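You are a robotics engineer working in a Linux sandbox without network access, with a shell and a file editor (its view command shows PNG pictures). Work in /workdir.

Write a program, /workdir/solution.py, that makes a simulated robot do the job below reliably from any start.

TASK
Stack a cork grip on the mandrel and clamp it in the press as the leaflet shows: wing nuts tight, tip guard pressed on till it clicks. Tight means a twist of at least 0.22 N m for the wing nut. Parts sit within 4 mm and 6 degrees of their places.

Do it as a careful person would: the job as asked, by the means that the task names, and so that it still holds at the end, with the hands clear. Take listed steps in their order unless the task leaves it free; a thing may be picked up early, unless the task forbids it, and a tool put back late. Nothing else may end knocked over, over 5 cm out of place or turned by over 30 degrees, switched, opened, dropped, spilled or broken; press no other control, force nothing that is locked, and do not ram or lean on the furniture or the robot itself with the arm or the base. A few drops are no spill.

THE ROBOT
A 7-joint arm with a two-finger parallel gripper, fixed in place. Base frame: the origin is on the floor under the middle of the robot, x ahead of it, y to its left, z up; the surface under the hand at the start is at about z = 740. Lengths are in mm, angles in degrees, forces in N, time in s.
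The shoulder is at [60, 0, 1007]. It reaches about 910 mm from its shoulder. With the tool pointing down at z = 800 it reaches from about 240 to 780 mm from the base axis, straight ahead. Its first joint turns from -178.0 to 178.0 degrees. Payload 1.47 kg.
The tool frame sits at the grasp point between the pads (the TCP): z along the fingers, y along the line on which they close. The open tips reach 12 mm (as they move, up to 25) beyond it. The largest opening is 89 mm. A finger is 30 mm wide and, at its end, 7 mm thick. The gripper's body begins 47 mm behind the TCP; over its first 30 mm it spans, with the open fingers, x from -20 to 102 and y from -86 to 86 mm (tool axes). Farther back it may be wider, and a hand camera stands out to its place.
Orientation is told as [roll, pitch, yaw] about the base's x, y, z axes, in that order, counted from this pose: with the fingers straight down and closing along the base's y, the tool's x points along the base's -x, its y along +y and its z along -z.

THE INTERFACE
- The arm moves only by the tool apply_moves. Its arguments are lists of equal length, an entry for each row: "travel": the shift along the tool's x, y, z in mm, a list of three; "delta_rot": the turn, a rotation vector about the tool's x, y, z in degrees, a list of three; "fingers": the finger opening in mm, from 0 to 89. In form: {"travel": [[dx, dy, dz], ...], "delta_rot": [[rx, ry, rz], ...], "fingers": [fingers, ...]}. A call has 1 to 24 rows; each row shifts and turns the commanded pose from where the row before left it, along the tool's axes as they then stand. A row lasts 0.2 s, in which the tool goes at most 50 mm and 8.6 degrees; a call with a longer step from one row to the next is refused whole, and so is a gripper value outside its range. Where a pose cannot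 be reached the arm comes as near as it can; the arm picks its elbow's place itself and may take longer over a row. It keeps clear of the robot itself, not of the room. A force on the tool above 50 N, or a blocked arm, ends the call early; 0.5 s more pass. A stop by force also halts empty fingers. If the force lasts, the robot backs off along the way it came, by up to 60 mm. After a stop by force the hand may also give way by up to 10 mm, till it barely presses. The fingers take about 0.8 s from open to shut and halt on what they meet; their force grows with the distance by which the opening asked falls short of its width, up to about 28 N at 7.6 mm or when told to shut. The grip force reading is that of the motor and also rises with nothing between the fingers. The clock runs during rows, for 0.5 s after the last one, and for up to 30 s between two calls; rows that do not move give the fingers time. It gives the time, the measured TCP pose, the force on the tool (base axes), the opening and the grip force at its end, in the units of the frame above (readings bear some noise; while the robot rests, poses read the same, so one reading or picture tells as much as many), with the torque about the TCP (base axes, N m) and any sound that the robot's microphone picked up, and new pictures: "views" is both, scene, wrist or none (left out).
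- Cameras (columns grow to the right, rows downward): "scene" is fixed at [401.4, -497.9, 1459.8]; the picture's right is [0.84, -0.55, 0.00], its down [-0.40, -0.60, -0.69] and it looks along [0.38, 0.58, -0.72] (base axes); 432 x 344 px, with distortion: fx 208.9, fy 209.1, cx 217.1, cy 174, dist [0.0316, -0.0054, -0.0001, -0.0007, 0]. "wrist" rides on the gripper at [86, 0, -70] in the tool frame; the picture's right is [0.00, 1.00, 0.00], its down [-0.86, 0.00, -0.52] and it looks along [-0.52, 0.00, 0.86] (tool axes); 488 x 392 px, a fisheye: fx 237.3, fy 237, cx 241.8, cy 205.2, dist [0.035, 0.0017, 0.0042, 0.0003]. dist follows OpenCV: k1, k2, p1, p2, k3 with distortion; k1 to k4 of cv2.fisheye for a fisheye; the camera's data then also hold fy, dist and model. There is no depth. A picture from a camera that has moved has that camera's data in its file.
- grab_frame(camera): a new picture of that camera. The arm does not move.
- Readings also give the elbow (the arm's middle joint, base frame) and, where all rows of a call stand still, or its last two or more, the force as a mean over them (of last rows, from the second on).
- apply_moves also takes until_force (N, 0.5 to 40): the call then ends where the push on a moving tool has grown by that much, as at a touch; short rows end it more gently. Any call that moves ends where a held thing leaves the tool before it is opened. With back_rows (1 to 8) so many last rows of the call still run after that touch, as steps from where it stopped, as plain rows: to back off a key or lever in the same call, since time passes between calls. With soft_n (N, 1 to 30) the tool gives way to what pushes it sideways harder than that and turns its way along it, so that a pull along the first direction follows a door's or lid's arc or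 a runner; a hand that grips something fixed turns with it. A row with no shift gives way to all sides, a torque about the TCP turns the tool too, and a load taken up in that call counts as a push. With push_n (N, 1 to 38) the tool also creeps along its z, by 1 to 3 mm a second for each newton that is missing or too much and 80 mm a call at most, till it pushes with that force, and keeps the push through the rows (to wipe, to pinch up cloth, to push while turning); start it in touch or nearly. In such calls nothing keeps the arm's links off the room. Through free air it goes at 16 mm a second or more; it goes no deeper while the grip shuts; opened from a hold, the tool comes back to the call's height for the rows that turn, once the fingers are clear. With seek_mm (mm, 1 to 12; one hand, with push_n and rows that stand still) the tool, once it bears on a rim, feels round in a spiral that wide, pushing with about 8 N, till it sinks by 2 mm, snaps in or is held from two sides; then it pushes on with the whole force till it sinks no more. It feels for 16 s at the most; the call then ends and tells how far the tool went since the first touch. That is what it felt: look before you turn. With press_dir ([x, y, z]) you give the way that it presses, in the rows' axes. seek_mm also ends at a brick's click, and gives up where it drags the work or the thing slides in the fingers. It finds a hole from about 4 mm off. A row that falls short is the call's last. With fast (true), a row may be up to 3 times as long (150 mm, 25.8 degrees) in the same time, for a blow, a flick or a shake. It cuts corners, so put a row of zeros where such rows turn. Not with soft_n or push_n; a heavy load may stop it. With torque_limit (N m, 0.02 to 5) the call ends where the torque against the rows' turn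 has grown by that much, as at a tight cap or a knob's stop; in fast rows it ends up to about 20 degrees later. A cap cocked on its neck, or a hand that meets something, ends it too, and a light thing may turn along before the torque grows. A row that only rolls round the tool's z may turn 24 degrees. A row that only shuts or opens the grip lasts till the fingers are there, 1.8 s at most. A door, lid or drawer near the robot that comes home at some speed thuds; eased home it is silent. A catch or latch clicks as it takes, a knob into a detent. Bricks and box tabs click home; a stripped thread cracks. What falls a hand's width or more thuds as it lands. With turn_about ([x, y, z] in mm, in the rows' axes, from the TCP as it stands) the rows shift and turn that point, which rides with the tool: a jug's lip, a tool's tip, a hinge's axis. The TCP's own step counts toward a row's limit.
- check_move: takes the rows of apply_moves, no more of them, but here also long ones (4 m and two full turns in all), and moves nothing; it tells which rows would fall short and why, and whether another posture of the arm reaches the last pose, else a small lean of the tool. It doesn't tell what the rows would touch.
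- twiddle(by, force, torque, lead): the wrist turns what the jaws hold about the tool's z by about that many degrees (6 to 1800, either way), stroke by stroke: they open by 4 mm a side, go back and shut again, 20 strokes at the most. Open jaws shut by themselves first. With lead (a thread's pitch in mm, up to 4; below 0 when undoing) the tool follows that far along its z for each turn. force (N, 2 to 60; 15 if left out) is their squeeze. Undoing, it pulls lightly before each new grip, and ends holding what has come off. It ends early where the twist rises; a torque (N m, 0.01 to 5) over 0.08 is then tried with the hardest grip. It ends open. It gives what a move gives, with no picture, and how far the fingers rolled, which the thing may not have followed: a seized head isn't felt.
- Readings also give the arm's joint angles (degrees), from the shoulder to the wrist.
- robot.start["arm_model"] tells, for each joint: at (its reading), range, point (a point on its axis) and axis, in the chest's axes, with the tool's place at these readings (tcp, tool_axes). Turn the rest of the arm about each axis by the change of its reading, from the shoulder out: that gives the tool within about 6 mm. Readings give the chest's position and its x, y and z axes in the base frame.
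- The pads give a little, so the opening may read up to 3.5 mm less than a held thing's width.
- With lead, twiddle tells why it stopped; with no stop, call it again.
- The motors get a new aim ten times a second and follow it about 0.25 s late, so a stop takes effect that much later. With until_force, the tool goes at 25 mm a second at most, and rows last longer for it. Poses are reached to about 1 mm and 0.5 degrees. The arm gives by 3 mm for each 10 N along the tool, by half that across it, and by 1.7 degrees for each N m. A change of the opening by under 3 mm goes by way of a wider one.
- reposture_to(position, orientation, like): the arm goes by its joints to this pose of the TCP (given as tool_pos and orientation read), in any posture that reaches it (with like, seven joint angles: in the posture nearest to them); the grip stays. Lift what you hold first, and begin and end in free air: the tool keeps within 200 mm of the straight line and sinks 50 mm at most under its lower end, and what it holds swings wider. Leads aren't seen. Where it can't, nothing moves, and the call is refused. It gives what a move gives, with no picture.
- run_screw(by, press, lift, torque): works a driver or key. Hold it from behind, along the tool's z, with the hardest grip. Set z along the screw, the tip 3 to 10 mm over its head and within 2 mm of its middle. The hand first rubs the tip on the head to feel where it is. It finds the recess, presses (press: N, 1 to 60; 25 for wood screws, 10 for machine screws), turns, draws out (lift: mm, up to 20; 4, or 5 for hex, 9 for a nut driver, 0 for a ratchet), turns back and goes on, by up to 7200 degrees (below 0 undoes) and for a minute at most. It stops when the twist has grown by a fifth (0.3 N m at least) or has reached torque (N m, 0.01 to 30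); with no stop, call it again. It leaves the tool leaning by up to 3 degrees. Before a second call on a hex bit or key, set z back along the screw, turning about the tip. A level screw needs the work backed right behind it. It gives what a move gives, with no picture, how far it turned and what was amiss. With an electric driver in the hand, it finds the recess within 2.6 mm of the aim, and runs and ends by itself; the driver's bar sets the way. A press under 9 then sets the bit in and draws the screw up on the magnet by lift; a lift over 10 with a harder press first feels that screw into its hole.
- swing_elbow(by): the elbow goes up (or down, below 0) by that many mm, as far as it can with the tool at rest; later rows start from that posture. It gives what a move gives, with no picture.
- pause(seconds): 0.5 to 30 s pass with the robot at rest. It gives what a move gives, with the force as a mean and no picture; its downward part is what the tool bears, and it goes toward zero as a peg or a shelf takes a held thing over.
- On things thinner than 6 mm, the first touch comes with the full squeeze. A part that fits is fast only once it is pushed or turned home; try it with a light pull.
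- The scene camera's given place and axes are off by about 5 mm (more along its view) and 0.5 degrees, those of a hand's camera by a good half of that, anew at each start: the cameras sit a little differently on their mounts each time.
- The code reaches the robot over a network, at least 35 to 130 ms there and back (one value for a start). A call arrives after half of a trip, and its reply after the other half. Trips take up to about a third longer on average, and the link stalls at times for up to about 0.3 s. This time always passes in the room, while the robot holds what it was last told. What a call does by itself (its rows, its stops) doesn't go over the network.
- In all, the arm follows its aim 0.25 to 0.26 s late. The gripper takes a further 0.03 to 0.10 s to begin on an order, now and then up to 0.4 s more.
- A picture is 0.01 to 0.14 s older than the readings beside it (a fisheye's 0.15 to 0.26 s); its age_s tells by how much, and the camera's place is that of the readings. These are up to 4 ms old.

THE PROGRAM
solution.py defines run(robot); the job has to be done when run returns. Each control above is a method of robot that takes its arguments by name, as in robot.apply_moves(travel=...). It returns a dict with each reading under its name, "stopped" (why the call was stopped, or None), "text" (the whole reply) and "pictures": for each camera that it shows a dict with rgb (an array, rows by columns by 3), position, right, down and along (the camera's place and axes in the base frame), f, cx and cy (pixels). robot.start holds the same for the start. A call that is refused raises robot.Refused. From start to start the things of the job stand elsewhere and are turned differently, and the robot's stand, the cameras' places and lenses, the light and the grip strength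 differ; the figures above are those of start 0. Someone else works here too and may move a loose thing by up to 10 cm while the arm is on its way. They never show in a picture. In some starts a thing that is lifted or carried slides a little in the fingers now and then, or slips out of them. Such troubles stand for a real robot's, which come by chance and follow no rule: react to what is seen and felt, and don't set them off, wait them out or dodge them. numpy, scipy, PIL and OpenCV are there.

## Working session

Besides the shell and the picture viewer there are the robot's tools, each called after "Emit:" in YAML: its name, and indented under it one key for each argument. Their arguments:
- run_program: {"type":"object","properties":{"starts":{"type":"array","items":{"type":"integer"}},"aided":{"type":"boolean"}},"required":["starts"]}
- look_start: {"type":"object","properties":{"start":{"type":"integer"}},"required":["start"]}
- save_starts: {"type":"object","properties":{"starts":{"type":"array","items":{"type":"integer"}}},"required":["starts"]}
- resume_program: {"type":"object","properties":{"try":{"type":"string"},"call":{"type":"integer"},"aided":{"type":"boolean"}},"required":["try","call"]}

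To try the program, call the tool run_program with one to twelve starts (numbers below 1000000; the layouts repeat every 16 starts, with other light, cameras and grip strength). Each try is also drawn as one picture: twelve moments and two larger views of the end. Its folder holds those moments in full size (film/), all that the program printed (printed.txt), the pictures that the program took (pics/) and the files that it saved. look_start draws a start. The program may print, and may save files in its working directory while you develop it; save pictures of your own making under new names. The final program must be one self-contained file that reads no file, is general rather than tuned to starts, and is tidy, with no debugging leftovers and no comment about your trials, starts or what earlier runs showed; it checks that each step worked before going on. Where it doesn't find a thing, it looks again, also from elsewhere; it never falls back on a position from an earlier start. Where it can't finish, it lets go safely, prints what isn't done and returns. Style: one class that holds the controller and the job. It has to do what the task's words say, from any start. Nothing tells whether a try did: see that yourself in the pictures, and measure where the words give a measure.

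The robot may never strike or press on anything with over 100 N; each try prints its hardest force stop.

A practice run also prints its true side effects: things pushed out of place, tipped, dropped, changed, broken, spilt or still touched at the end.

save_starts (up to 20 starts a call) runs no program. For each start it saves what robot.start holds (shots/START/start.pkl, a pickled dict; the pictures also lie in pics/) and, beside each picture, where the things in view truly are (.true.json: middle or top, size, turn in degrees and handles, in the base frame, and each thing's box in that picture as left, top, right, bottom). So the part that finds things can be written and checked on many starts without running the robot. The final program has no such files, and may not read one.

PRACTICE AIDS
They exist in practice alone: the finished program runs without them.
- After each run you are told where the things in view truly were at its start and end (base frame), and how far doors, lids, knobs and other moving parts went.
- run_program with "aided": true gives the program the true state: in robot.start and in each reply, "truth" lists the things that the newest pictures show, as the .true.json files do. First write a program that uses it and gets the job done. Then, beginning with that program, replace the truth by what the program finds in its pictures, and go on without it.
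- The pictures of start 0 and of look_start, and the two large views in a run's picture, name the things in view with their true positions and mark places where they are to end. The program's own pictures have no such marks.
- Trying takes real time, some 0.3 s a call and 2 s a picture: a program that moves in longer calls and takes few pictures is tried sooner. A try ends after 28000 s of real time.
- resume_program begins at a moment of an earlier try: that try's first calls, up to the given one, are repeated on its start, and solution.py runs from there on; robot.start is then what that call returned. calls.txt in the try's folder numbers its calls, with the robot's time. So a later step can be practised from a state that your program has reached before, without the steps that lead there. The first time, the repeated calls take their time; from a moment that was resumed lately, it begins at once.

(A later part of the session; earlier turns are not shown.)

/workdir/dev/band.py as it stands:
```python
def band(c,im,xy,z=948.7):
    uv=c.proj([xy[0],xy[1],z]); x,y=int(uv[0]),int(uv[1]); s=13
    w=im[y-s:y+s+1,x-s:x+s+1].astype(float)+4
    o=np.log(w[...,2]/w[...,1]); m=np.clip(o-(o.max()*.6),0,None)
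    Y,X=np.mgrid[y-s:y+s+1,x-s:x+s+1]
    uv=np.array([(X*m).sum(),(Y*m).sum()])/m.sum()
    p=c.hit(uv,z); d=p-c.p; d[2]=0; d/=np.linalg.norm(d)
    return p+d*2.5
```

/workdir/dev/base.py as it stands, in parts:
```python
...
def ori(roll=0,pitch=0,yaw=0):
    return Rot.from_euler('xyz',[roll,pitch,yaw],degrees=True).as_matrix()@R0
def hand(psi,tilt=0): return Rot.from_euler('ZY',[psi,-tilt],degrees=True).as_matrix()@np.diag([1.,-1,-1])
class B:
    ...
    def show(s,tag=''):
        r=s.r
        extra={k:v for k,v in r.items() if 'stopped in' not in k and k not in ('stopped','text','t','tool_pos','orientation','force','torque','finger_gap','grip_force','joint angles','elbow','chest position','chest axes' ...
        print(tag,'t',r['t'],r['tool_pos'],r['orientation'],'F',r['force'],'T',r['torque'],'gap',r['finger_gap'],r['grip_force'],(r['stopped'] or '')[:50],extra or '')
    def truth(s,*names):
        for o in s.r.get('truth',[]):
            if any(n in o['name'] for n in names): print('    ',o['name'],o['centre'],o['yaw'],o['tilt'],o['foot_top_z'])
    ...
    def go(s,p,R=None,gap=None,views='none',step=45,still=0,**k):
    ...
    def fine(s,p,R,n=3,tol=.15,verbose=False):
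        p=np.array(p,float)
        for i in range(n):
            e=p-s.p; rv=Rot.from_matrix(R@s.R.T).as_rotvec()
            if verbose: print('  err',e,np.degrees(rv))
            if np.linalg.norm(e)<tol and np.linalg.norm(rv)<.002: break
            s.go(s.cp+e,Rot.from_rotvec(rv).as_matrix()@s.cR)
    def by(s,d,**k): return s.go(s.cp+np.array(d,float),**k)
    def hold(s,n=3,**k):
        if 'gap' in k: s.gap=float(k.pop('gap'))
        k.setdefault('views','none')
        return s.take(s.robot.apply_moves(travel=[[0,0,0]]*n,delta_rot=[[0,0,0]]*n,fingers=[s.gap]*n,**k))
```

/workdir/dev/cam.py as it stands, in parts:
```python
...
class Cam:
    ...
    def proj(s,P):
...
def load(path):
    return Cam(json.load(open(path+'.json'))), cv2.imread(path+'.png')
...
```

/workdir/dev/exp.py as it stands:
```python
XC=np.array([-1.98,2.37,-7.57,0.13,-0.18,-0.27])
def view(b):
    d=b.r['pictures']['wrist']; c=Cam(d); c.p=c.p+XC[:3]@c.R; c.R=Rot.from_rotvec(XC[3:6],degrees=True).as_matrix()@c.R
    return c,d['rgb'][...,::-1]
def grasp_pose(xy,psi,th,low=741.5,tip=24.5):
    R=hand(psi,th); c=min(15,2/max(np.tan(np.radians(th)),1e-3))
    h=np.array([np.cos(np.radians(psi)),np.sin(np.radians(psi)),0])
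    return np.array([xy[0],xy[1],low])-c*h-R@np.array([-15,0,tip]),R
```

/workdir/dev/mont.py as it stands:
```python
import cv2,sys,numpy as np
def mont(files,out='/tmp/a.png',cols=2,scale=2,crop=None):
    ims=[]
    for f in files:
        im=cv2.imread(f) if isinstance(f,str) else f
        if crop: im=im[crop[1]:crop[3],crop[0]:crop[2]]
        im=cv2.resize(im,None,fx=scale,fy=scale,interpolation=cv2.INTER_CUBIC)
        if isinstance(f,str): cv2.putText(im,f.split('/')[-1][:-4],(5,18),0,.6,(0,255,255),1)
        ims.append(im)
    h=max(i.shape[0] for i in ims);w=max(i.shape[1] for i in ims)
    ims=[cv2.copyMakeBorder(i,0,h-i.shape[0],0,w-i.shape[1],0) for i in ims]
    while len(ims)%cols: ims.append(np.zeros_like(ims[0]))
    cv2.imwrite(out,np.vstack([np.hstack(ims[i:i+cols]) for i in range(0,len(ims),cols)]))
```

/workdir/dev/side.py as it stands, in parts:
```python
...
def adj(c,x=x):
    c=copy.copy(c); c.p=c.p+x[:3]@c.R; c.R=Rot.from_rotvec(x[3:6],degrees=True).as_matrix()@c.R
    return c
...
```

```bash
cd /workdir; cat runs/010_start0/printed.txt
```

```text
start [0. 0. 0.] err [ 0.   1.4 -0.8] [ 0.1  0.1 -0. ] [2.4, 12.8, 1.0, 95.7, -0.2, 71.7, 3.4]
hold [0. 0. 0.] err [-0.1  1.4 -0.9] [ 0.1  0.1 -0. ] [2.4, 12.8, 1.0, 95.7, -0.2, 71.6, 3.4]
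hold [0. 0. 0.] err [-0.1  1.4 -0.9] [ 0.1  0.1 -0. ] [2.4, 12.8, 1.0, 95.7, -0.2, 71.6, 3.4]
hold [0. 0. 0.] err [-0.1  1.4 -0.9] [ 0.1  0.1 -0. ] [2.4, 12.8, 1.0, 95.7, -0.2, 71.6, 3.4]
x [0.2 0.  0. ] err [ 0.3  0.9 -0.8] [ 0.1  0.1 -0. ] [2.3, 12.9, 1.0, 95.5, -0.2, 71.7, 3.4]
x [0.4 0.  0. ] err [ 0.1  0.9 -0.8] [ 0.1  0.1 -0. ] [2.3, 12.9, 1.0, 95.5, -0.2, 71.7, 3.4]
x [0.6 0.  0. ] err [-0.1  0.9 -0.8] [ 0.1  0.1 -0. ] [2.3, 12.9, 1.0, 95.5, -0.2, 71.7, 3.4]
x [0.8 0.  0. ] err [-0.3  0.9 -0.8] [ 0.1  0.1 -0. ] [2.3, 12.9, 1.0, 95.5, -0.2, 71.7, 3.4]
x [1. 0. 0.] err [0.5 0.3 0.1] [ 0.1  0.1 -0. ] [2.3, 13.1, 1.0, 95.1, -0.1, 71.9, 3.3]
x [1.2 0.  0. ] err [0.3 0.4 0.1] [ 0.1  0.1 -0. ] [2.3, 13.1, 1.0, 95.1, -0.1, 71.9, 3.3]
x [1.4 0.  0. ] err [0.1 0.4 0.1] [ 0.1  0.1 -0. ] [2.3, 13.1, 1.0, 95.1, -0.1, 71.9, 3.3]
x [1.6 0.  0. ] err [-0.1  0.4  0.1] [ 0.1  0.1 -0. ] [2.3, 13.1, 1.0, 95.1, -0.1, 71.9, 3.3]
x [1.8 0.  0. ] err [-0.3  0.4  0.1] [ 0.1  0.1 -0. ] [2.3, 13.1, 1.0, 95.1, -0.1, 71.9, 3.3]
x [2. 0. 0.] err [-0.5  0.4  0.1] [ 0.1  0.1 -0. ] [2.3, 13.1, 1.0, 95.1, -0.1, 71.9, 3.3]
y [2.  0.2 0. ] err [-0.5  0.2  0.1] [ 0.1  0.1 -0. ] [2.3, 13.1, 1.0, 95.1, -0.1, 71.9, 3.3]
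y [2.  0.4 0. ] err [-0.   0.6  0.2] [ 0.1  0.1 -0. ] [2.4, 13.2, 1.0, 95.0, -0.2, 72.0, 3.4]
y [2.  0.6 0. ] err [0.1 0.3 0.2] [ 0.1  0.1 -0. ] [2.4, 13.2, 1.0, 95.0, -0.2, 71.9, 3.4]
y [2.  0.8 0. ] err [0.1 0.1 0.2] [ 0.1  0.1 -0. ] [2.4, 13.2, 1.0, 95.0, -0.2, 71.9, 3.4]
y [2. 1. 0.] err [ 0.1 -0.1  0.2] [ 0.1  0.1 -0. ] [2.4, 13.2, 1.0, 95.0, -0.2, 71.9, 3.4]
y [2.  1.2 0. ] err [ 0.1 -0.3  0.2] [ 0.1  0.1 -0. ] [2.4, 13.2, 1.0, 95.0, -0.2, 71.9, 3.4]
y [2.  1.4 0. ] err [ 0.1 -0.5  0.2] [ 0.1  0.1 -0. ] [2.4, 13.2, 1.0, 95.0, -0.2, 71.9, 3.4]
y [2.  1.6 0. ] err [ 0.1 -0.7  0.2] [ 0.1  0.1 -0. ] [2.4, 13.2, 1.0, 95.0, -0.2, 71.9, 3.4]
y [2.  1.8 0. ] err [0.8 0.3 0.3] [ 0.1  0.1 -0. ] [2.4, 13.3, 1.0, 94.8, -0.2, 72.0, 3.5]
y [2. 2. 0.] err [0.8 0.  0.3] [ 0.1  0.1 -0. ] [2.4, 13.3, 1.0, 94.8, -0.2, 72.0, 3.5]
from 1.5 [0. 0. 0.] err [ 0.4 -0.2 -0.1] [ 0.1  0.1 -0. ] [2.3, 12.8, 1.0, 95.5, -0.1, 71.8, 3.3]
from 1.5 [0. 0. 0.] err [-0.3 -0.3  0.1] [ 0.1  0.1 -0. ] [2.3, 12.7, 1.0, 95.6, -0.1, 71.8, 3.2]
from 1.5 [0. 0. 0.] err [-0.2 -0.8 -0.6] [ 0.1  0.2 -0. ] [2.2, 12.7, 0.9, 95.7, -0.1, 71.7, 3.2]
from 1.5 [0. 0. 0.] err [0.3 0.3 0.6] [ 0.1  0.1 -0. ] [2.3, 12.8, 1.0, 95.5, -0.1, 71.9, 3.3]
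from 1.5 [0. 0. 0.] err [-0.5 -0.5 -0.2] [ 0.1  0.1 -0. ] [2.2, 12.7, 1.0, 95.8, -0.1, 71.7, 3.2]
from 3 [0. 0. 0.] err [-0.1 -0.5  0.2] [ 0.1  0.1 -0. ] [2.2, 12.7, 0.9, 95.6, -0.1, 71.8, 3.2]
from 3 [0. 0. 0.] err [-0.6 -0.3  0. ] [ 0.1  0.1 -0. ] [2.3, 12.6, 1.0, 95.7, -0.1, 71.7, 3.3]
from 3 [0. 0. 0.] err [-0.1 -1.2 -0.1] [ 0.1  0.1 -0. ] [2.2, 12.7, 0.9, 95.7, -0.1, 71.8, 3.2]
from 3 [0. 0. 0.] err [ 0.  -0.3  0.3] [ 0.1  0.1 -0. ] [2.3, 12.7, 1.0, 95.6, -0.1, 71.8, 3.2]
from 3 [0. 0. 0.] err [ 0.  -0.3 -0.2] [ 0.1  0.1 -0. ] [2.3, 12.7, 1.0, 95.6, -0.1, 71.8, 3.2]
from 8 [0. 0. 0.] err [ 0.8 -0.3  0.3] [ 0.1  0.1 -0. ] [2.3, 12.9, 1.0, 95.4, -0.1, 71.9, 3.3]
from 8 [0. 0. 0.] err [ 1.1 -0.5  0.9] [ 0.1  0.1 -0. ] [2.2, 12.9, 0.9, 95.2, -0.1, 72.0, 3.2]
from 8 [0. 0. 0.] err [ 1.  -0.6  0.5] [ 0.1  0.1 -0. ] [2.2, 12.9, 1.0, 95.3, -0.1, 71.9, 3.2]
from 8 [0. 0. 0.] err [ 0.8 -0.9  0.5] [ 0.1  0.1 -0. ] [2.2, 12.9, 0.9, 95.3, -0.1, 71.9, 3.2]
from 8 [0. 0. 0.] err [ 0.1 -1.4  0.5] [ 0.1  0.1 -0. ] [2.2, 12.7, 0.9, 95.6, -0.1, 71.8, 3.2]
down 0.5 [ 0.  0. -5.] err [-0.2  0.8  0.4] [ 0.1  0.1 -0. ] [2.3, 12.8, 1.0, 96.3, -0.2, 71.0, 3.4]
down 0.5 [  0.   0. -10.] err [-0.1  0.   0.5] [ 0.1  0.1 -0. ] [2.3, 12.9, 1.0, 96.9, -0.1, 70.3, 3.3]
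down 0.5 [  0.   0. -15.] err [-0.3  0.1  0.2] [ 0.1  0.1 -0. ] [2.3, 13.0, 1.0, 97.7, -0.2, 69.4, 3.3]
down 0.5 [  0.   0. -20.] err [ 0.  -0.4 -0.1] [ 0.1  0.1 -0. ] [2.3, 13.3, 1.0, 98.2, -0.2, 68.7, 3.3]
down 1 [ 0.  0. -5.] err [-0.2  0.1 -0.1] [ 0.1  0.2 -0. ] [2.3, 12.8, 1.0, 96.3, -0.1, 71.0, 3.3]
down 1 [  0.   0. -10.] err [ 0.1  0.2 -0.8] [ 0.1  0.1 -0. ] [2.3, 13.0, 1.0, 97.0, -0.2, 70.1, 3.3]
down 1 [  0.   0. -15.] err [-0.4  0.   0.3] [ 0.1  0.1 -0. ] [2.3, 13.0, 1.0, 97.7, -0.1, 69.4, 3.3]
down 1 [  0.   0. -20.] err [ 0.5 -0.6 -0.3] [ 0.1  0.1 -0. ] [2.2, 13.3, 1.0, 98.2, -0.2, 68.6, 3.2]
down 2.5 [ 0.  0. -5.] err [-1.   0.3  0.1] [ 0.1  0.2 -0. ] [2.3, 12.7, 1.0, 96.4, -0.1, 71.0, 3.3]
down 2.5 [  0.   0. -10.] err [-0.4  0.   0.1] [ 0.1  0.1 -0. ] [2.3, 12.9, 1.0, 97.1, -0.1, 70.2, 3.3]
down 2.5 [  0.   0. -15.] err [-0.9  0.5  0.3] [ 0.1  0.1 -0. ] [2.3, 13.0, 1.0, 97.7, -0.2, 69.4, 3.4]
down 2.5 [  0.   0. -20.] err [-0.3  0.   0.2] [ 0.1  0.2 -0. ] [2.3, 13.2, 1.0, 98.2, -0.2, 68.8, 3.3]
```

```bash
cd /workdir/dev; python - <<'EOF'
from cam import *; from base import ori,Rot
L={9:([601.8,30.3,1000.4],[0.0,0.1,-179.9]),10:([559.9,30.4,973.8],[-0.2,-0.2,179.6]),11:([603.0,29.6,991.5],[-0.1,0.2,90.1]),15:([603.8,29.4,989.9],[-0.4,0.1,-90.1]),16:([689.3,197.8,985.0],[-0.2,0.1,-179.8]),20:([506.9,159.5,791.8],[-0.2,-0.1,-110.0]),24:([508.0,160.3,791.0],[0.2,0.0,159.9]),28:([496.4,29.7,790.1],[-0.1,-0.1,-90.0]),32:([450.0,-183.4,831.4],[0.0,0.0,179.9]),36:([307.5,-231.3,779.5],[-0.2,-0.1,180.0]),37:([307.4,-231.3,779.4],[-0.2,-0.1,180.0]),39:([307.4,-231.3,779.4],[-0.2,-0.1,180.0]),41:([308.9,-232.2,783.5],[0.0,0.2,180.0]),0:([344.5,220.9,1125.8],[0,0,0])}
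for i,(p,o) in L.items():
    c,_=load('../runs/004_start0/pics/%03d_wrist'%i); R=ori(*o)
    print(i,R.T@(c.p-p),Rot.from_matrix(c.R@R).as_euler('xyz',degrees=True))
EOF
```

```text
9 [ 86.32   0.65 -69.75] [  0.05  31.04 -89.99]
10 [ 86.37   0.85 -69.51] [  0.01  31.14 -90.02]
11 [ 87.14  -0.37 -69.7 ] [  0.02  31.13 -89.94]
15 [ 85.32   0.07 -69.65] [  0.11  31.19 -89.93]
16 [ 86.62   0.36 -69.85] [  0.1   31.06 -89.93]
20 [ 85.72   0.23 -69.65] [  0.09  31.13 -89.98]
24 [ 86.98   0.78 -69.7 ] [ -0.01  31.13 -89.98]
28 [ 85.48   0.08 -69.55] [  0.07  31.15 -89.92]
32 [ 86.5    0.65 -69.5 ] [  0.01  31.14 -89.98]
36 [ 86.68   0.76 -69.65] [  0.09  31.08 -89.98]
37 [ 86.78   0.66 -69.75] [  0.1   31.07 -89.98]
39 [ 86.78   0.66 -69.75] [  0.1   31.07 -89.98]
41 [ 86.14   0.6  -69.4 ] [  0.06  31.08 -89.97]
0 [ 85.8  -0.6 -69.8] [  0.03  31.18 -89.91]
```

```bash
cd /workdir/dev; cat > fit0.py <<'EOF'
def circle(r,z,n,c=(0,0),a0=0,a1=2*np.pi):
    a=a0+(np.arange(n)+.5)*(a1-a0)/n
    return np.stack([c[0]+r*np.cos(a),c[1]+r*np.sin(a),np.full(n,z),-np.sin(a),np.cos(a),0*a],1)
def line(p,q,n):
    p,q=np.array(p,float),np.array(q,float); t=(np.arange(n)[:,None]+.5)/n
    return np.hstack([p+t*(q-p),np.tile((q-p)/np.linalg.norm(q-p),(n,1))])
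def ring_edges(eye,h,r=15.9,hole=3.3):
    a=np.arctan2(eye[1],eye[0]); d=np.hypot(eye[0],eye[1]); E=[circle(r,h,60),circle(hole,h,24)]
    if d>r*1.3:
        w=np.arccos(r/d); E.append(circle(r,0,24,a0=a-w,a1=a+w))
    return np.vstack(E)
def sample(img,uv):
    return cv2.remap(img,uv.reshape(-1,uv.shape[-2],2).astype(np.float32),None,cv2.INTER_CUBIC,borderMode=cv2.BORDER_REPLICATE)
def fit(c,im,edges,t,R,span,frame=np.eye(3)):
    L=cv2.GaussianBlur(np.sqrt(im.astype(np.float32)+4),(0,0),.5)
    span=np.array(span,float); rng=np.random.default_rng(0)
    E=edges(R.T@(c.p-t)); P=E[:,:3]@R.T+t
    tg=c.proj(P+.1*E[:,3:]@R.T)-c.proj(P); n=np.stack([-tg[:,1],tg[:,0]],1)/np.linalg.norm(tg,axis=1,keepdims=True)
    def score(X,d):
        Rk=Rot.from_rotvec(X[:,3:]@frame.T,degrees=True).as_matrix()@R
        uv=c.proj(np.einsum('kij,nj->kni',Rk,E[:,:3])+(t+X[:,:3]@frame.T)[:,None])
        g=np.linalg.norm(sample(L,uv+n*d)-sample(L,uv-n*d),axis=-1)
        return np.sqrt(g+.1).mean(1)
    X=rng.uniform(-1,1,(1500,6))*span
    for i in range(9):
        s=score(X,1.5 if i<2 else .9); o=np.argsort(-s)[:25]; best=X[o]
        X=np.vstack([best,rng.multivariate_normal(best[:12].mean(0),np.cov(best.T)*1.3+np.diag((span*.004)**2),250)])
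    x=best[:10].mean(0)
    return t+frame@x[:3],Rot.from_rotvec(frame@x[3:],degrees=True).as_matrix()@R,s.max(),x
def draw(c,im,edges,t,R,k=5,size=45,gain=1.6):
    E=edges(R.T@(c.p-t)); uv=c.proj(E[:,:3]@R.T+t); m=np.round((uv.min(0)+uv.max(0))/2).astype(int)
    w=cv2.getRectSubPix(np.ascontiguousarray(im),(2*size+1,2*size+1),(float(m[0]),float(m[1])))
    w=cv2.resize(cv2.convertScaleAbs(w,alpha=gain),None,fx=k,fy=k,interpolation=cv2.INTER_CUBIC)
    for p in (uv-m+size+.5)*k-.5: cv2.circle(w,(int(p[0]*8),int(p[1]*8)),8,(0,255,0),-1,cv2.LINE_AA,3)
    return w
EOF
python - <<'EOF'
from side import *; from base import *; from mont import mont
exec(open('fit0.py').read())
import time
Rm=Rot.from_euler('xyz',[0.06,31.13,-89.97],degrees=True).as_matrix()
out=[]
for r,i,h,off,th in [('007',111,12.7,(0,0,27),0),('009',164,12.7,(0,0,27),0),('009',189,12.7,(0,0,27),0),('009',240,12.7,(.61,0,26.1),0),('009',264,25.4,(-.6,0,33),0),('009',279,12.7,(-10.68,0,28.03),20.3),('009',295,12.7,(0.06,0,26.8),0),('009',310,12.7,(-.23,0,27.37),4.6)]:
    c,im=load(f'../runs/{r}_start0/pics/{i:03d}_wrist')
    c.R=Rm.copy(); c.p=np.array([86.15,0,-69.65]); c=adj(c)
    R=hand(0,th).T; ed=lambda e:ring_edges(e,h)
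    t0=time.time(); t,R2,s,x_=fit(c,im,ed,np.array(off,float),R,[4,1,4,0,8,0]); print(i,off,x_,s,time.time()-t0)
    out.append(draw(c,im,ed,t,R2))
mont(out,cols=4,scale=1)
EOF
```

```text
111 (0, 0, 27) [-3.55  0.06  3.29  0.   -1.71  0.  ] 1.7627455 0.10302400588989258
164 (0, 0, 27) [-4.67  0.06  2.48  0.   -2.13  0.  ] 1.7967964 0.08444857597351074
189 (0, 0, 27) [-4.49  0.01  1.61  0.   -1.6   0.  ] 1.6276871 0.07415199279785156
240 (0.61, 0, 26.1) [-2.13  0.03  2.66  0.   -1.79  0.  ] 1.7751396 0.07329154014587402
264 (-0.6, 0, 33) [-1.75 -0.1   1.21  0.   -0.88  0.  ] 1.7239873 0.07490777969360352
279 (-10.68, 0, 28.03) [-2.85  0.   -2.76  0.    0.18  0.  ] 1.7897421 0.07112932205200195
295 (0.06, 0, 26.8) [-4.42  0.03  3.63  0.   -2.11  0.  ] 1.7931803 0.07605624198913574
310 (-0.23, 0, 27.37) [-3.08  0.08  2.8   0.   -1.16  0.  ] 1.8882147 0.0716397762298584
```

View /tmp/a.png

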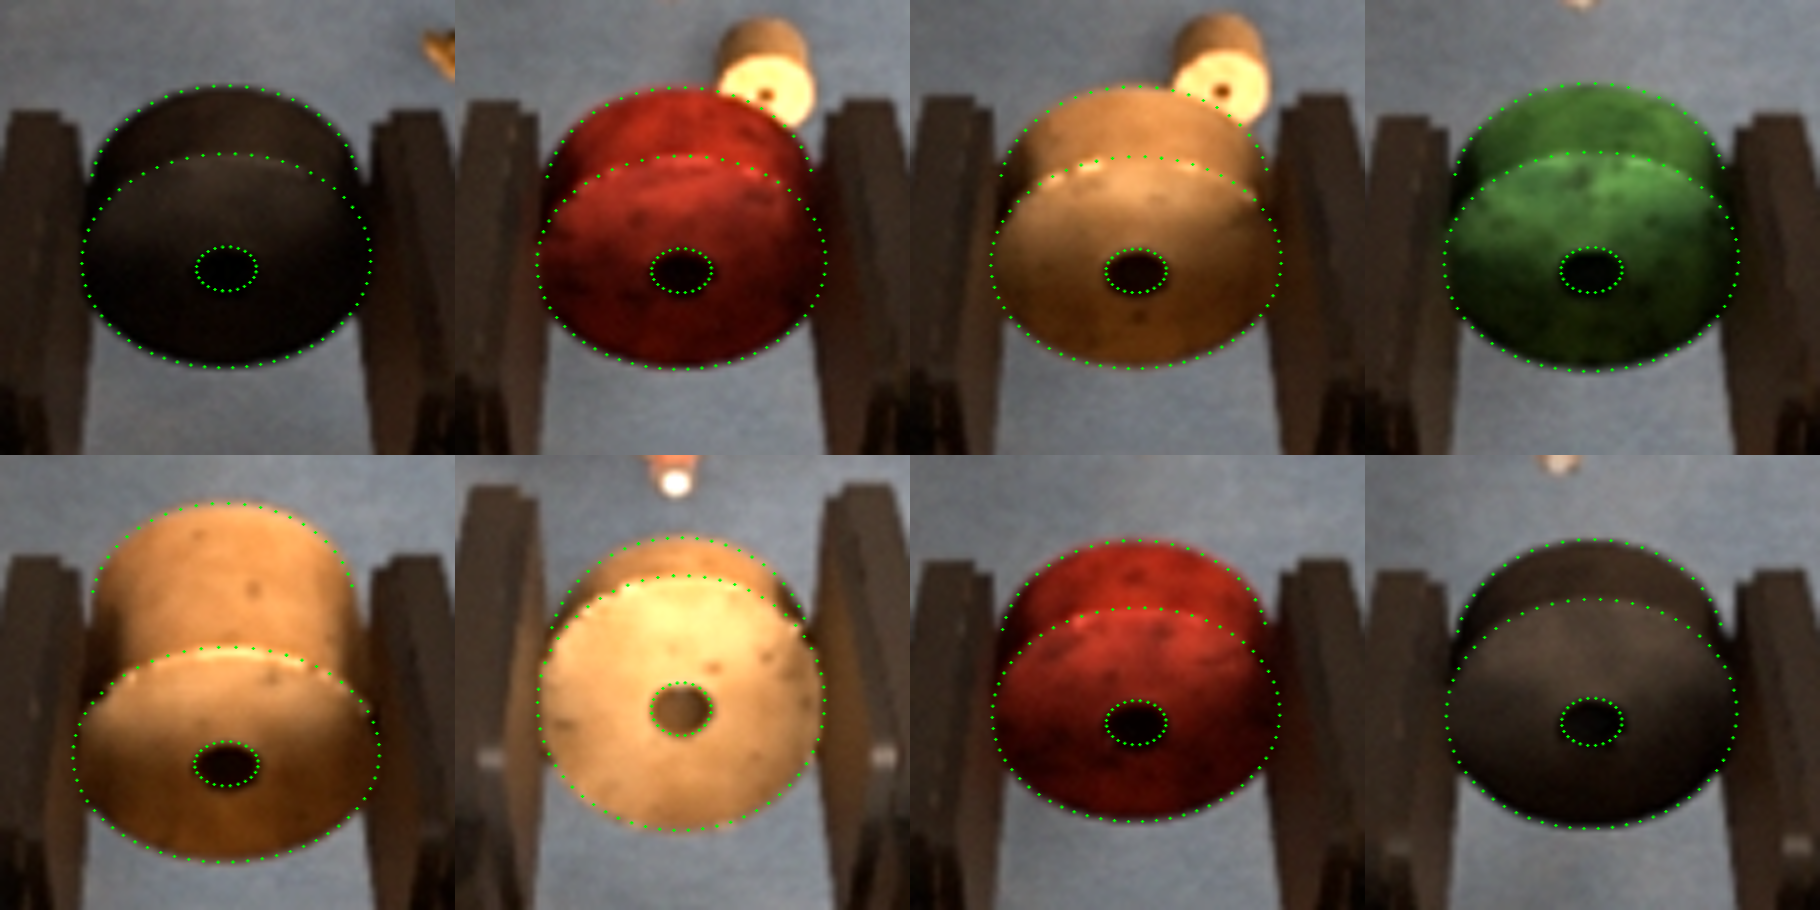

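```bash
cd /workdir; cat >> dev/exp.py <<'EOF'
Rm=Rot.from_euler('xyz',[0.06,31.13,-89.97],degrees=True).as_matrix()
def toolcam(b):
    d=b.r['pictures']['wrist']; c=Cam(d); c.R=Rm.copy(); c.p=np.array([86.15,0,-69.65]); c.p=c.p+XC[:3]@c.R; c.R=Rot.from_rotvec(XC[3:6],degrees=True).as_matrix()@c.R
    return c,d['rgb'][...,::-1]
def peck(b,T,R,off,offs=((0,0),(1.2,0),(-1.2,0),(0,1.2),(0,-1.2),(2.4,0),(-2.4,0)),f=3,depth=12,need=5):
    for d in offs:
        p=T+[d[0],d[1],3]-R@off
        b.go(p,R); b.fine(p,R,n=1)
        b.by([0,0,-depth],step=1,until_force=f); print(d,'at',b.p+b.R@off,b.r['force'])
        if (b.p+b.R@off)[2]<T[2]-need: return True
        b.by([0,0,5])
    raise SystemError('no')
EOF
cat dev/cam.py dev/base.py dev/band.py dev/fit0.py dev/exp.py > solution.py; cat >> solution.py <<'EOF'
def run(robot):
    t0=time.time()
    b=B(robot,0.)
    T=np.array([600.2,29.8,955.]); top=765+12.7*9
    first=True
    for xy,psi,th,h,name in [((766.8,158.2),-40,20,12.7,'plain'),((643,-374.5),-30,0,12.7,'red'),((676.4,348.3),27,5,12.7,'black')]:
        if not first:
            g,R=grasp_pose(xy,psi,th,741.5)
            up=g+[0,0,225]; r=np.hypot(up[0]-60,up[1]); 
            if r>640: up[:2]=[60+(up[0]-60)*640/r,up[1]*640/r]
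            b.go(up,R,gap=44); b.go(g+[0,0,45],R)
            b.go(g,R,until_force=6); b.fine(g,R,n=1)
            b.hold(1,gap=0); b.show('closed')
            off=b.R.T@(np.array([*xy,740])-b.p); off[1]=0; print(off)
            b.by([0,0,35]); b.go(up,R)
        else: off=np.array([-10.7,0,25.])
        first=False; R=hand(0,th)
        b.go(T+[0,0,30]-R@off,R,views='wrist',still=2)
        off,_,_,x=fit(*toolcam(b),lambda e:ring_edges(e,h,15.5),off,R.T,[4,1,4,0,5,0]); print('hand',off,x)
        peck(b,T,R,off)
        b.by([0,0,max(top+.5,955-42-h)-(b.p+b.R@off)[2]],step=4,until_force=4); b.show('   down');  print('    ring',b.p+b.R@off)
        b.hold(1,gap=42); b.show('open'); top+=h
        b.go([b.cp[0],b.cp[1],1000])
    R=hand(0)
    b.go([560,30,995],R,views='both',still=2); b.truth('ring','mandrel')
    g,R=grasp_pose((520.8,-184.8),11.7,0,742)
    b.go(g+[0,0,225],R,gap=54); b.go(g+[0,0,60],R,views='wrist',still=2); b.truth('bar'); b.go(g,R,until_force=6); b.fine(g,R,n=1)
    b.hold(1,gap=0); b.show('closed'); off=b.R.T@(np.array([520.8,-184.8,740])-b.p); off[1]=0; print(off)
    b.by([0,0,35],views='wrist',still=2); b.go(g+[0,0,240],R); R=hand(-90)
    b.go(T+[0,0,20]-R@off,R,views='wrist',still=2); b.show(); b.truth('bar')
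    peck(b,T,R,off)
    b.hold(views='wrist'); b.truth('bar','mandrel')
    p=np.array([600.0,29.9,945])-R@off
    b.go(p,R); b.fine(p,R,n=2); 
    b.by([0,0,-32],step=1.5,until_force=4,views='wrist'); b.show('   down');  print('    bar',b.p+b.R@off); b.truth('bar','mandrel')
    print(time.time()-t0)
EOF
```

```text
(no output)
```

Emit:
resume_program:
  try: "runs/009_start0"
  call: 240
  aided: true

```text
start 0: the program crashed; ended at 364 s after 29 calls; force stops 0; side effects: none; picture: runs/011_start0/film.png
truly, at the start (base frame, mm): steel mandrel middle [731.0, 198.0, 851.0], turned 90.0 degrees; black cork ring middle [664.0, 267.0, 746.0], turned -89.0 degrees; red cork ring middle [643.0, -374.0, 746.0], turned -79.0 degrees; plain cork ring middle [766.0, 159.0, 746.0], turned 92.0 degrees; plain cork ring middle [497.0, 28.0, 746.0], turned -106.0 degrees; long cork ring middle [689.0, 83.0, 753.0], turned 4.0 degrees; green cork ring middle [721.0, -28.0, 746.0], turned 134.0 degrees; long cork ring middle [444.0, -3.0, 753.0], turned -173.0 degrees; plain cork ring middle [606.0, 233.0, 746.0], turned -105.0 degrees; red cork ring middle [418.0, -94.0, 746.0], turned -139.0 degrees; black cork ring middle [676.0, 349.0, 746.0], turned 50.0 degrees; press bar middle [521.0, -184.0, 747.0], turned 12.0 degrees; wing nut middle [508.0, 160.0, 750.0], turned 52.0 degrees; wing nut middle [730.0, -289.0, 750.0], turned 12.0 degrees; tip guard middle [306.0, -232.0, 749.0], turned 137.0 degrees
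truly, at the end (base frame, mm): steel mandrel middle [600.0, 30.0, 849.0], turned 91.0 degrees; red cork ring middle [643.0, -374.0, 746.0], turned -79.0 degrees; plain cork ring middle [766.0, 159.0, 746.0], turned 92.0 degrees; long cork ring middle [600.0, 30.0, 866.0], turned 11.0 degrees; green cork ring middle [600.0, 30.0, 847.0], turned 43.0 degrees; long cork ring middle [600.0, 30.0, 828.0], turned -167.0 degrees; black cork ring middle [676.0, 349.0, 746.0], turned 50.0 degrees; press bar middle [521.0, -184.0, 747.0], turned 12.0 degrees; wing nut middle [508.0, 160.0, 750.0], turned 52.0 degrees; wing nut middle [730.0, -289.0, 750.0], turned 12.0 degrees; tip guard middle [306.0, -232.0, 749.0], turned 137.0 degrees; cork grip leaflet middle [869.0, -254.0, 873.0], turned -91.0 degrees
hand [-11.05   0.22  22.52] [-0.35  0.22 -2.48  0.    1.61  0.  ]
(0, 0) at [601.48  29.69 957.56] [-0.2, -0.2, 0.3]
(1.2, 0) at [601.49  29.56 957.77] [0.8, 0.0, 2.1]
(-1.2, 0) at [599.73  30.35 957.06] [-0.2, -0.9, 0.8]
(0, 1.2) at [601.52  30.28 957.36] [0.7, -0.1, 1.2]
(0, -1.2) at [599.92  28.78 957.26] [0.2, -0.4, 1.3]
(2.4, 0) at [603.02  30.59 957.86] [0.6, -0.4, 1.8]
(-2.4, 0) at [598.12  29.06 956.36] [0.2, 0.6, 0.4]
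Traceback (most recent call last):
  File "solution.py", line 171, in run
    peck(b,T,R,off)
    ~~~~^^^^^^^^^^^
  File "solution.py", line 151, in peck
    raise SystemError('no')
SystemError: no
```

```bash
cd /workdir; ls runs/011_start0/pics; sed -n 232,246p runs/011_start0/calls.txt; python -c "
import sys;sys.path.insert(0,'dev')
from mont import *;import glob
v=sorted(glob.glob('runs/011_start0/pics/*.png'))
mont(v+sorted(glob.glob('runs/011_start0/film/*'))[-2:],cols=3,scale=1)
"
```

```text
281_wrist.json
281_wrist.png
282_wrist.json
282_wrist.png
232 318.8 s apply_moves
233 321.3 s apply_moves
234 324.0 s apply_moves
235 326.4 s apply_moves
236 327.2 s apply_moves
237 328.4 s apply_moves
238 329.9 s apply_moves
239 331.5 s apply_moves
240 334.2 s apply_moves
241 335.5 s apply_moves
242 336.5 s apply_moves
243 337.3 s apply_moves
244 338.7 s apply_moves
245 339.5 s apply_moves
246 340.2 s apply_moves
```

View /tmp/a.png

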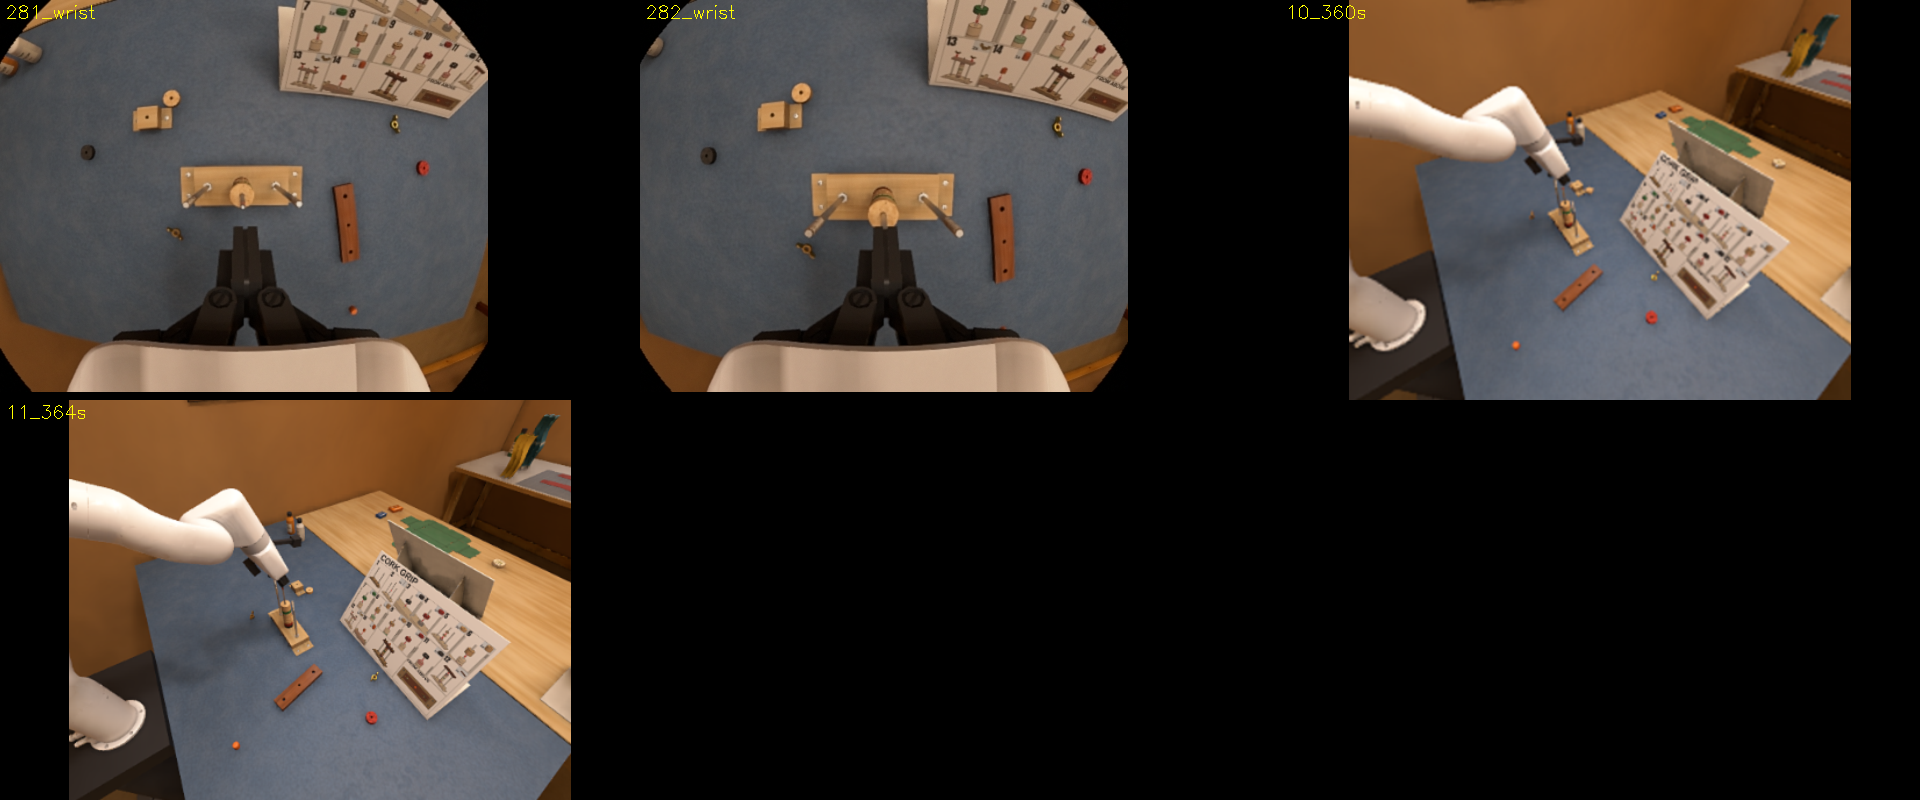

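```bash
cd /workdir; ls; ls dev runs; cat dev/cam.py dev/base.py dev/exp.py
```

```text
dev
pics
runs
shots
solution.py
start0
dev:
ba0.py
band.py
base.py
cam.py
exp.py
fit0.py
mont.py
side.py

runs:
002_start3
003_start0
004_start0
005_start0
006_start0
007_start0
008_start0
009_start0
010_start0
011_start0
import numpy as np, cv2, json
class Cam:
    def __init__(s,d):
        s.p=np.array(d['position'],float); s.R=np.array([d['right'],d['down'],d['along']],float)
        s.f=np.array([d['f'],d.get('fy',d['f'])]); s.c=np.array([d['cx'],d['cy']]); s.k=np.array(d['dist'],float); s.fish=d['model']=='fisheye'
        s.K=np.array([[s.f[0],0,s.c[0]],[0,s.f[1],s.c[1]],[0,0,1]])
    def proj(s,P):
        P=np.asarray(P,float); q=(P-s.p)@s.R.T
        if s.fish:
            r=np.hypot(q[...,0],q[...,1]); t=np.arctan2(r,q[...,2]); t2=t*t
            td=t*(1+t2*(s.k[0]+t2*(s.k[1]+t2*(s.k[2]+t2*s.k[3]))))
            return q[...,:2]*(td/np.maximum(r,1e-9))[...,None]*s.f+s.c
        x=q[...,0]/q[...,2];y=q[...,1]/q[...,2];r2=x*x+y*y;k=s.k
        g=1+r2*(k[0]+r2*(k[1]+r2*k[4]))
        return np.stack([x*g+2*k[2]*x*y+k[3]*(r2+2*x*x),y*g+k[2]*(r2+2*y*y)+2*k[3]*x*y],-1)*s.f+s.c
    def ray(s,uv):
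        uv=np.asarray(uv,float)
        if s.fish:
            m=(uv-s.c)/s.f; td=np.linalg.norm(m,axis=-1); t=td.copy()
            for _ in range(12):
                t2=t*t; t=td/(1+t2*(s.k[0]+t2*(s.k[1]+t2*(s.k[2]+t2*s.k[3]))))
            d=np.concatenate([m*(np.sin(t)/np.maximum(td,1e-9))[...,None],np.cos(t)[...,None]],-1)
        else:
            m=cv2.undistortPoints(uv.reshape(-1,1,2),s.K,s.k).reshape(uv.shape)
            d=np.concatenate([m,np.ones(m.shape[:-1]+(1,))],-1); d/=np.linalg.norm(d,axis=-1,keepdims=True)
        return d@s.R
    def hit(s,uv,z):
        d=s.ray(uv); return s.p+d*((z-s.p[2])/d[...,2])[...,None]
def load(path):
    return Cam(json.load(open(path+'.json'))), cv2.imread(path+'.png')
def tri(pairs):
    A=np.zeros((3,3));b=np.zeros(3)
    for c,uv in pairs:
        d=c.ray(uv);M=np.eye(3)-np.outer(d,d);A+=M;b+=M@c.p
    return np.linalg.solve(A,b)
import numpy as np, cv2, time, os, pickle
from scipy.spatial.transform import Rotation as Rot
np.set_printoptions(precision=2,suppress=True)
R0=np.diag([-1.,1.,-1.])
def ori(roll=0,pitch=0,yaw=0):
    return Rot.from_euler('xyz',[roll,pitch,yaw],degrees=True).as_matrix()@R0
def hand(psi,tilt=0): return Rot.from_euler('ZY',[psi,-tilt],degrees=True).as_matrix()@np.diag([1.,-1,-1])
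class B:
    def __init__(s,robot,gap=89.):
        s.robot=robot; s.take(robot.start); s.gap=gap; s.cp,s.cR=s.p.copy(),s.R.copy()
    def take(s,r):
        s.r=r; s.p=np.array(r['tool_pos'],float); s.R=ori(*r['orientation'])
        if r['stopped'] or np.linalg.norm(s.p-getattr(s,'cp',s.p))>4: s.cp,s.cR=s.p.copy(),s.R.copy()
        if any('out of reach' in k for k in r): s.show('OUT'); raise SystemError('reach')
        return r
    def show(s,tag=''):
        r=s.r
        extra={k:v for k,v in r.items() if 'stopped in' not in k and k not in ('stopped','text','t','tool_pos','orientation','force','torque','finger_gap','grip_force','joint angles','elbow','chest position','chest axes','truth','pictures','arm_model',"joints allow a turn about the tool's z of")}
        print(tag,'t',r['t'],r['tool_pos'],r['orientation'],'F',r['force'],'T',r['torque'],'gap',r['finger_gap'],r['grip_force'],(r['stopped'] or '')[:50],extra or '')
    def truth(s,*names):
        for o in s.r.get('truth',[]):
            if any(n in o['name'] for n in names): print('    ',o['name'],o['centre'],o['yaw'],o['tilt'],o['foot_top_z'])
    def repo(s,p,R,like):
        o=Rot.from_matrix(R@R0.T).as_euler('xyz',degrees=True)
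        s.take(s.robot.reposture_to(position=[float(x) for x in p],orientation=[float(x) for x in o],like=like)); s.cp,s.cR=np.array(p,float),R
    def go(s,p,R=None,gap=None,views='none',step=45,still=0,**k):
        if R is None: R=s.cR
        if gap is not None: s.gap=float(gap)
        rv=Rot.from_matrix(s.cR.T@R).as_rotvec(degrees=True); d=np.array(p,float)-s.cp
        n=int(max(1,np.ceil(np.linalg.norm(d)/step),np.ceil(np.linalg.norm(rv)/8)))
        tr=[];ro=[];Rc=s.cR
        for i in range(n):
            tr.append((Rc.T@d/n).tolist()); ro.append((rv/n).tolist()); Rc=Rc@Rot.from_rotvec(rv/n,degrees=True).as_matrix()
        tr+= [[0,0,0]]*still; ro+=[[0,0,0]]*still
        while tr:
            if len(tr)<=24: s.cp,s.cR=np.array(p,float),R
            last=len(tr)<=24
            s.take(s.robot.apply_moves(travel=tr[:24],delta_rot=ro[:24],fingers=[s.gap]*len(tr[:24]),views=views if last else 'none',**k))
            tr,ro=tr[24:],ro[24:]
            if s.r['stopped']: break
        return s.r
    def fine(s,p,R,n=3,tol=.15,verbose=False):
        p=np.array(p,float)
        for i in range(n):
            e=p-s.p; rv=Rot.from_matrix(R@s.R.T).as_rotvec()
            if verbose: print('  err',e,np.degrees(rv))
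            if np.linalg.norm(e)<tol and np.linalg.norm(rv)<.002: break
            s.go(s.cp+e,Rot.from_rotvec(rv).as_matrix()@s.cR)
    def by(s,d,**k): return s.go(s.cp+np.array(d,float),**k)
    def hold(s,n=3,**k):
        if 'gap' in k: s.gap=float(k.pop('gap'))
        k.setdefault('views','none')
        return s.take(s.robot.apply_moves(travel=[[0,0,0]]*n,delta_rot=[[0,0,0]]*n,fingers=[s.gap]*n,**k))
XC=np.array([-1.98,2.37,-7.57,0.13,-0.18,-0.27])
def view(b):
    d=b.r['pictures']['wrist']; c=Cam(d); c.p=c.p+XC[:3]@c.R; c.R=Rot.from_rotvec(XC[3:6],degrees=True).as_matrix()@c.R
    return c,d['rgb'][...,::-1]
def grasp_pose(xy,psi,th,low=741.5,tip=24.5):
    R=hand(psi,th); c=min(15,2/max(np.tan(np.radians(th)),1e-3))
    h=np.array([np.cos(np.radians(psi)),np.sin(np.radians(psi)),0])
    return np.array([xy[0],xy[1],low])-c*h-R@np.array([-15,0,tip]),R
Rm=Rot.from_euler('xyz',[0.06,31.13,-89.97],degrees=True).as_matrix()
def toolcam(b):
    d=b.r['pictures']['wrist']; c=Cam(d); c.R=Rm.copy(); c.p=np.array([86.15,0,-69.65]); c.p=c.p+XC[:3]@c.R; c.R=Rot.from_rotvec(XC[3:6],degrees=True).as_matrix()@c.R
    return c,d['rgb'][...,::-1]
def peck(b,T,R,off,offs=((0,0),(1.2,0),(-1.2,0),(0,1.2),(0,-1.2),(2.4,0),(-2.4,0)),f=3,depth=12,need=5):
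    for d in offs:
        p=T+[d[0],d[1],3]-R@off
        b.go(p,R); b.fine(p,R,n=1)
        b.by([0,0,-depth],step=1,until_force=f); print(d,'at',b.p+b.R@off,b.r['force'])
        if (b.p+b.R@off)[2]<T[2]-need: return True
        b.by([0,0,5])
    raise SystemError('no')
```

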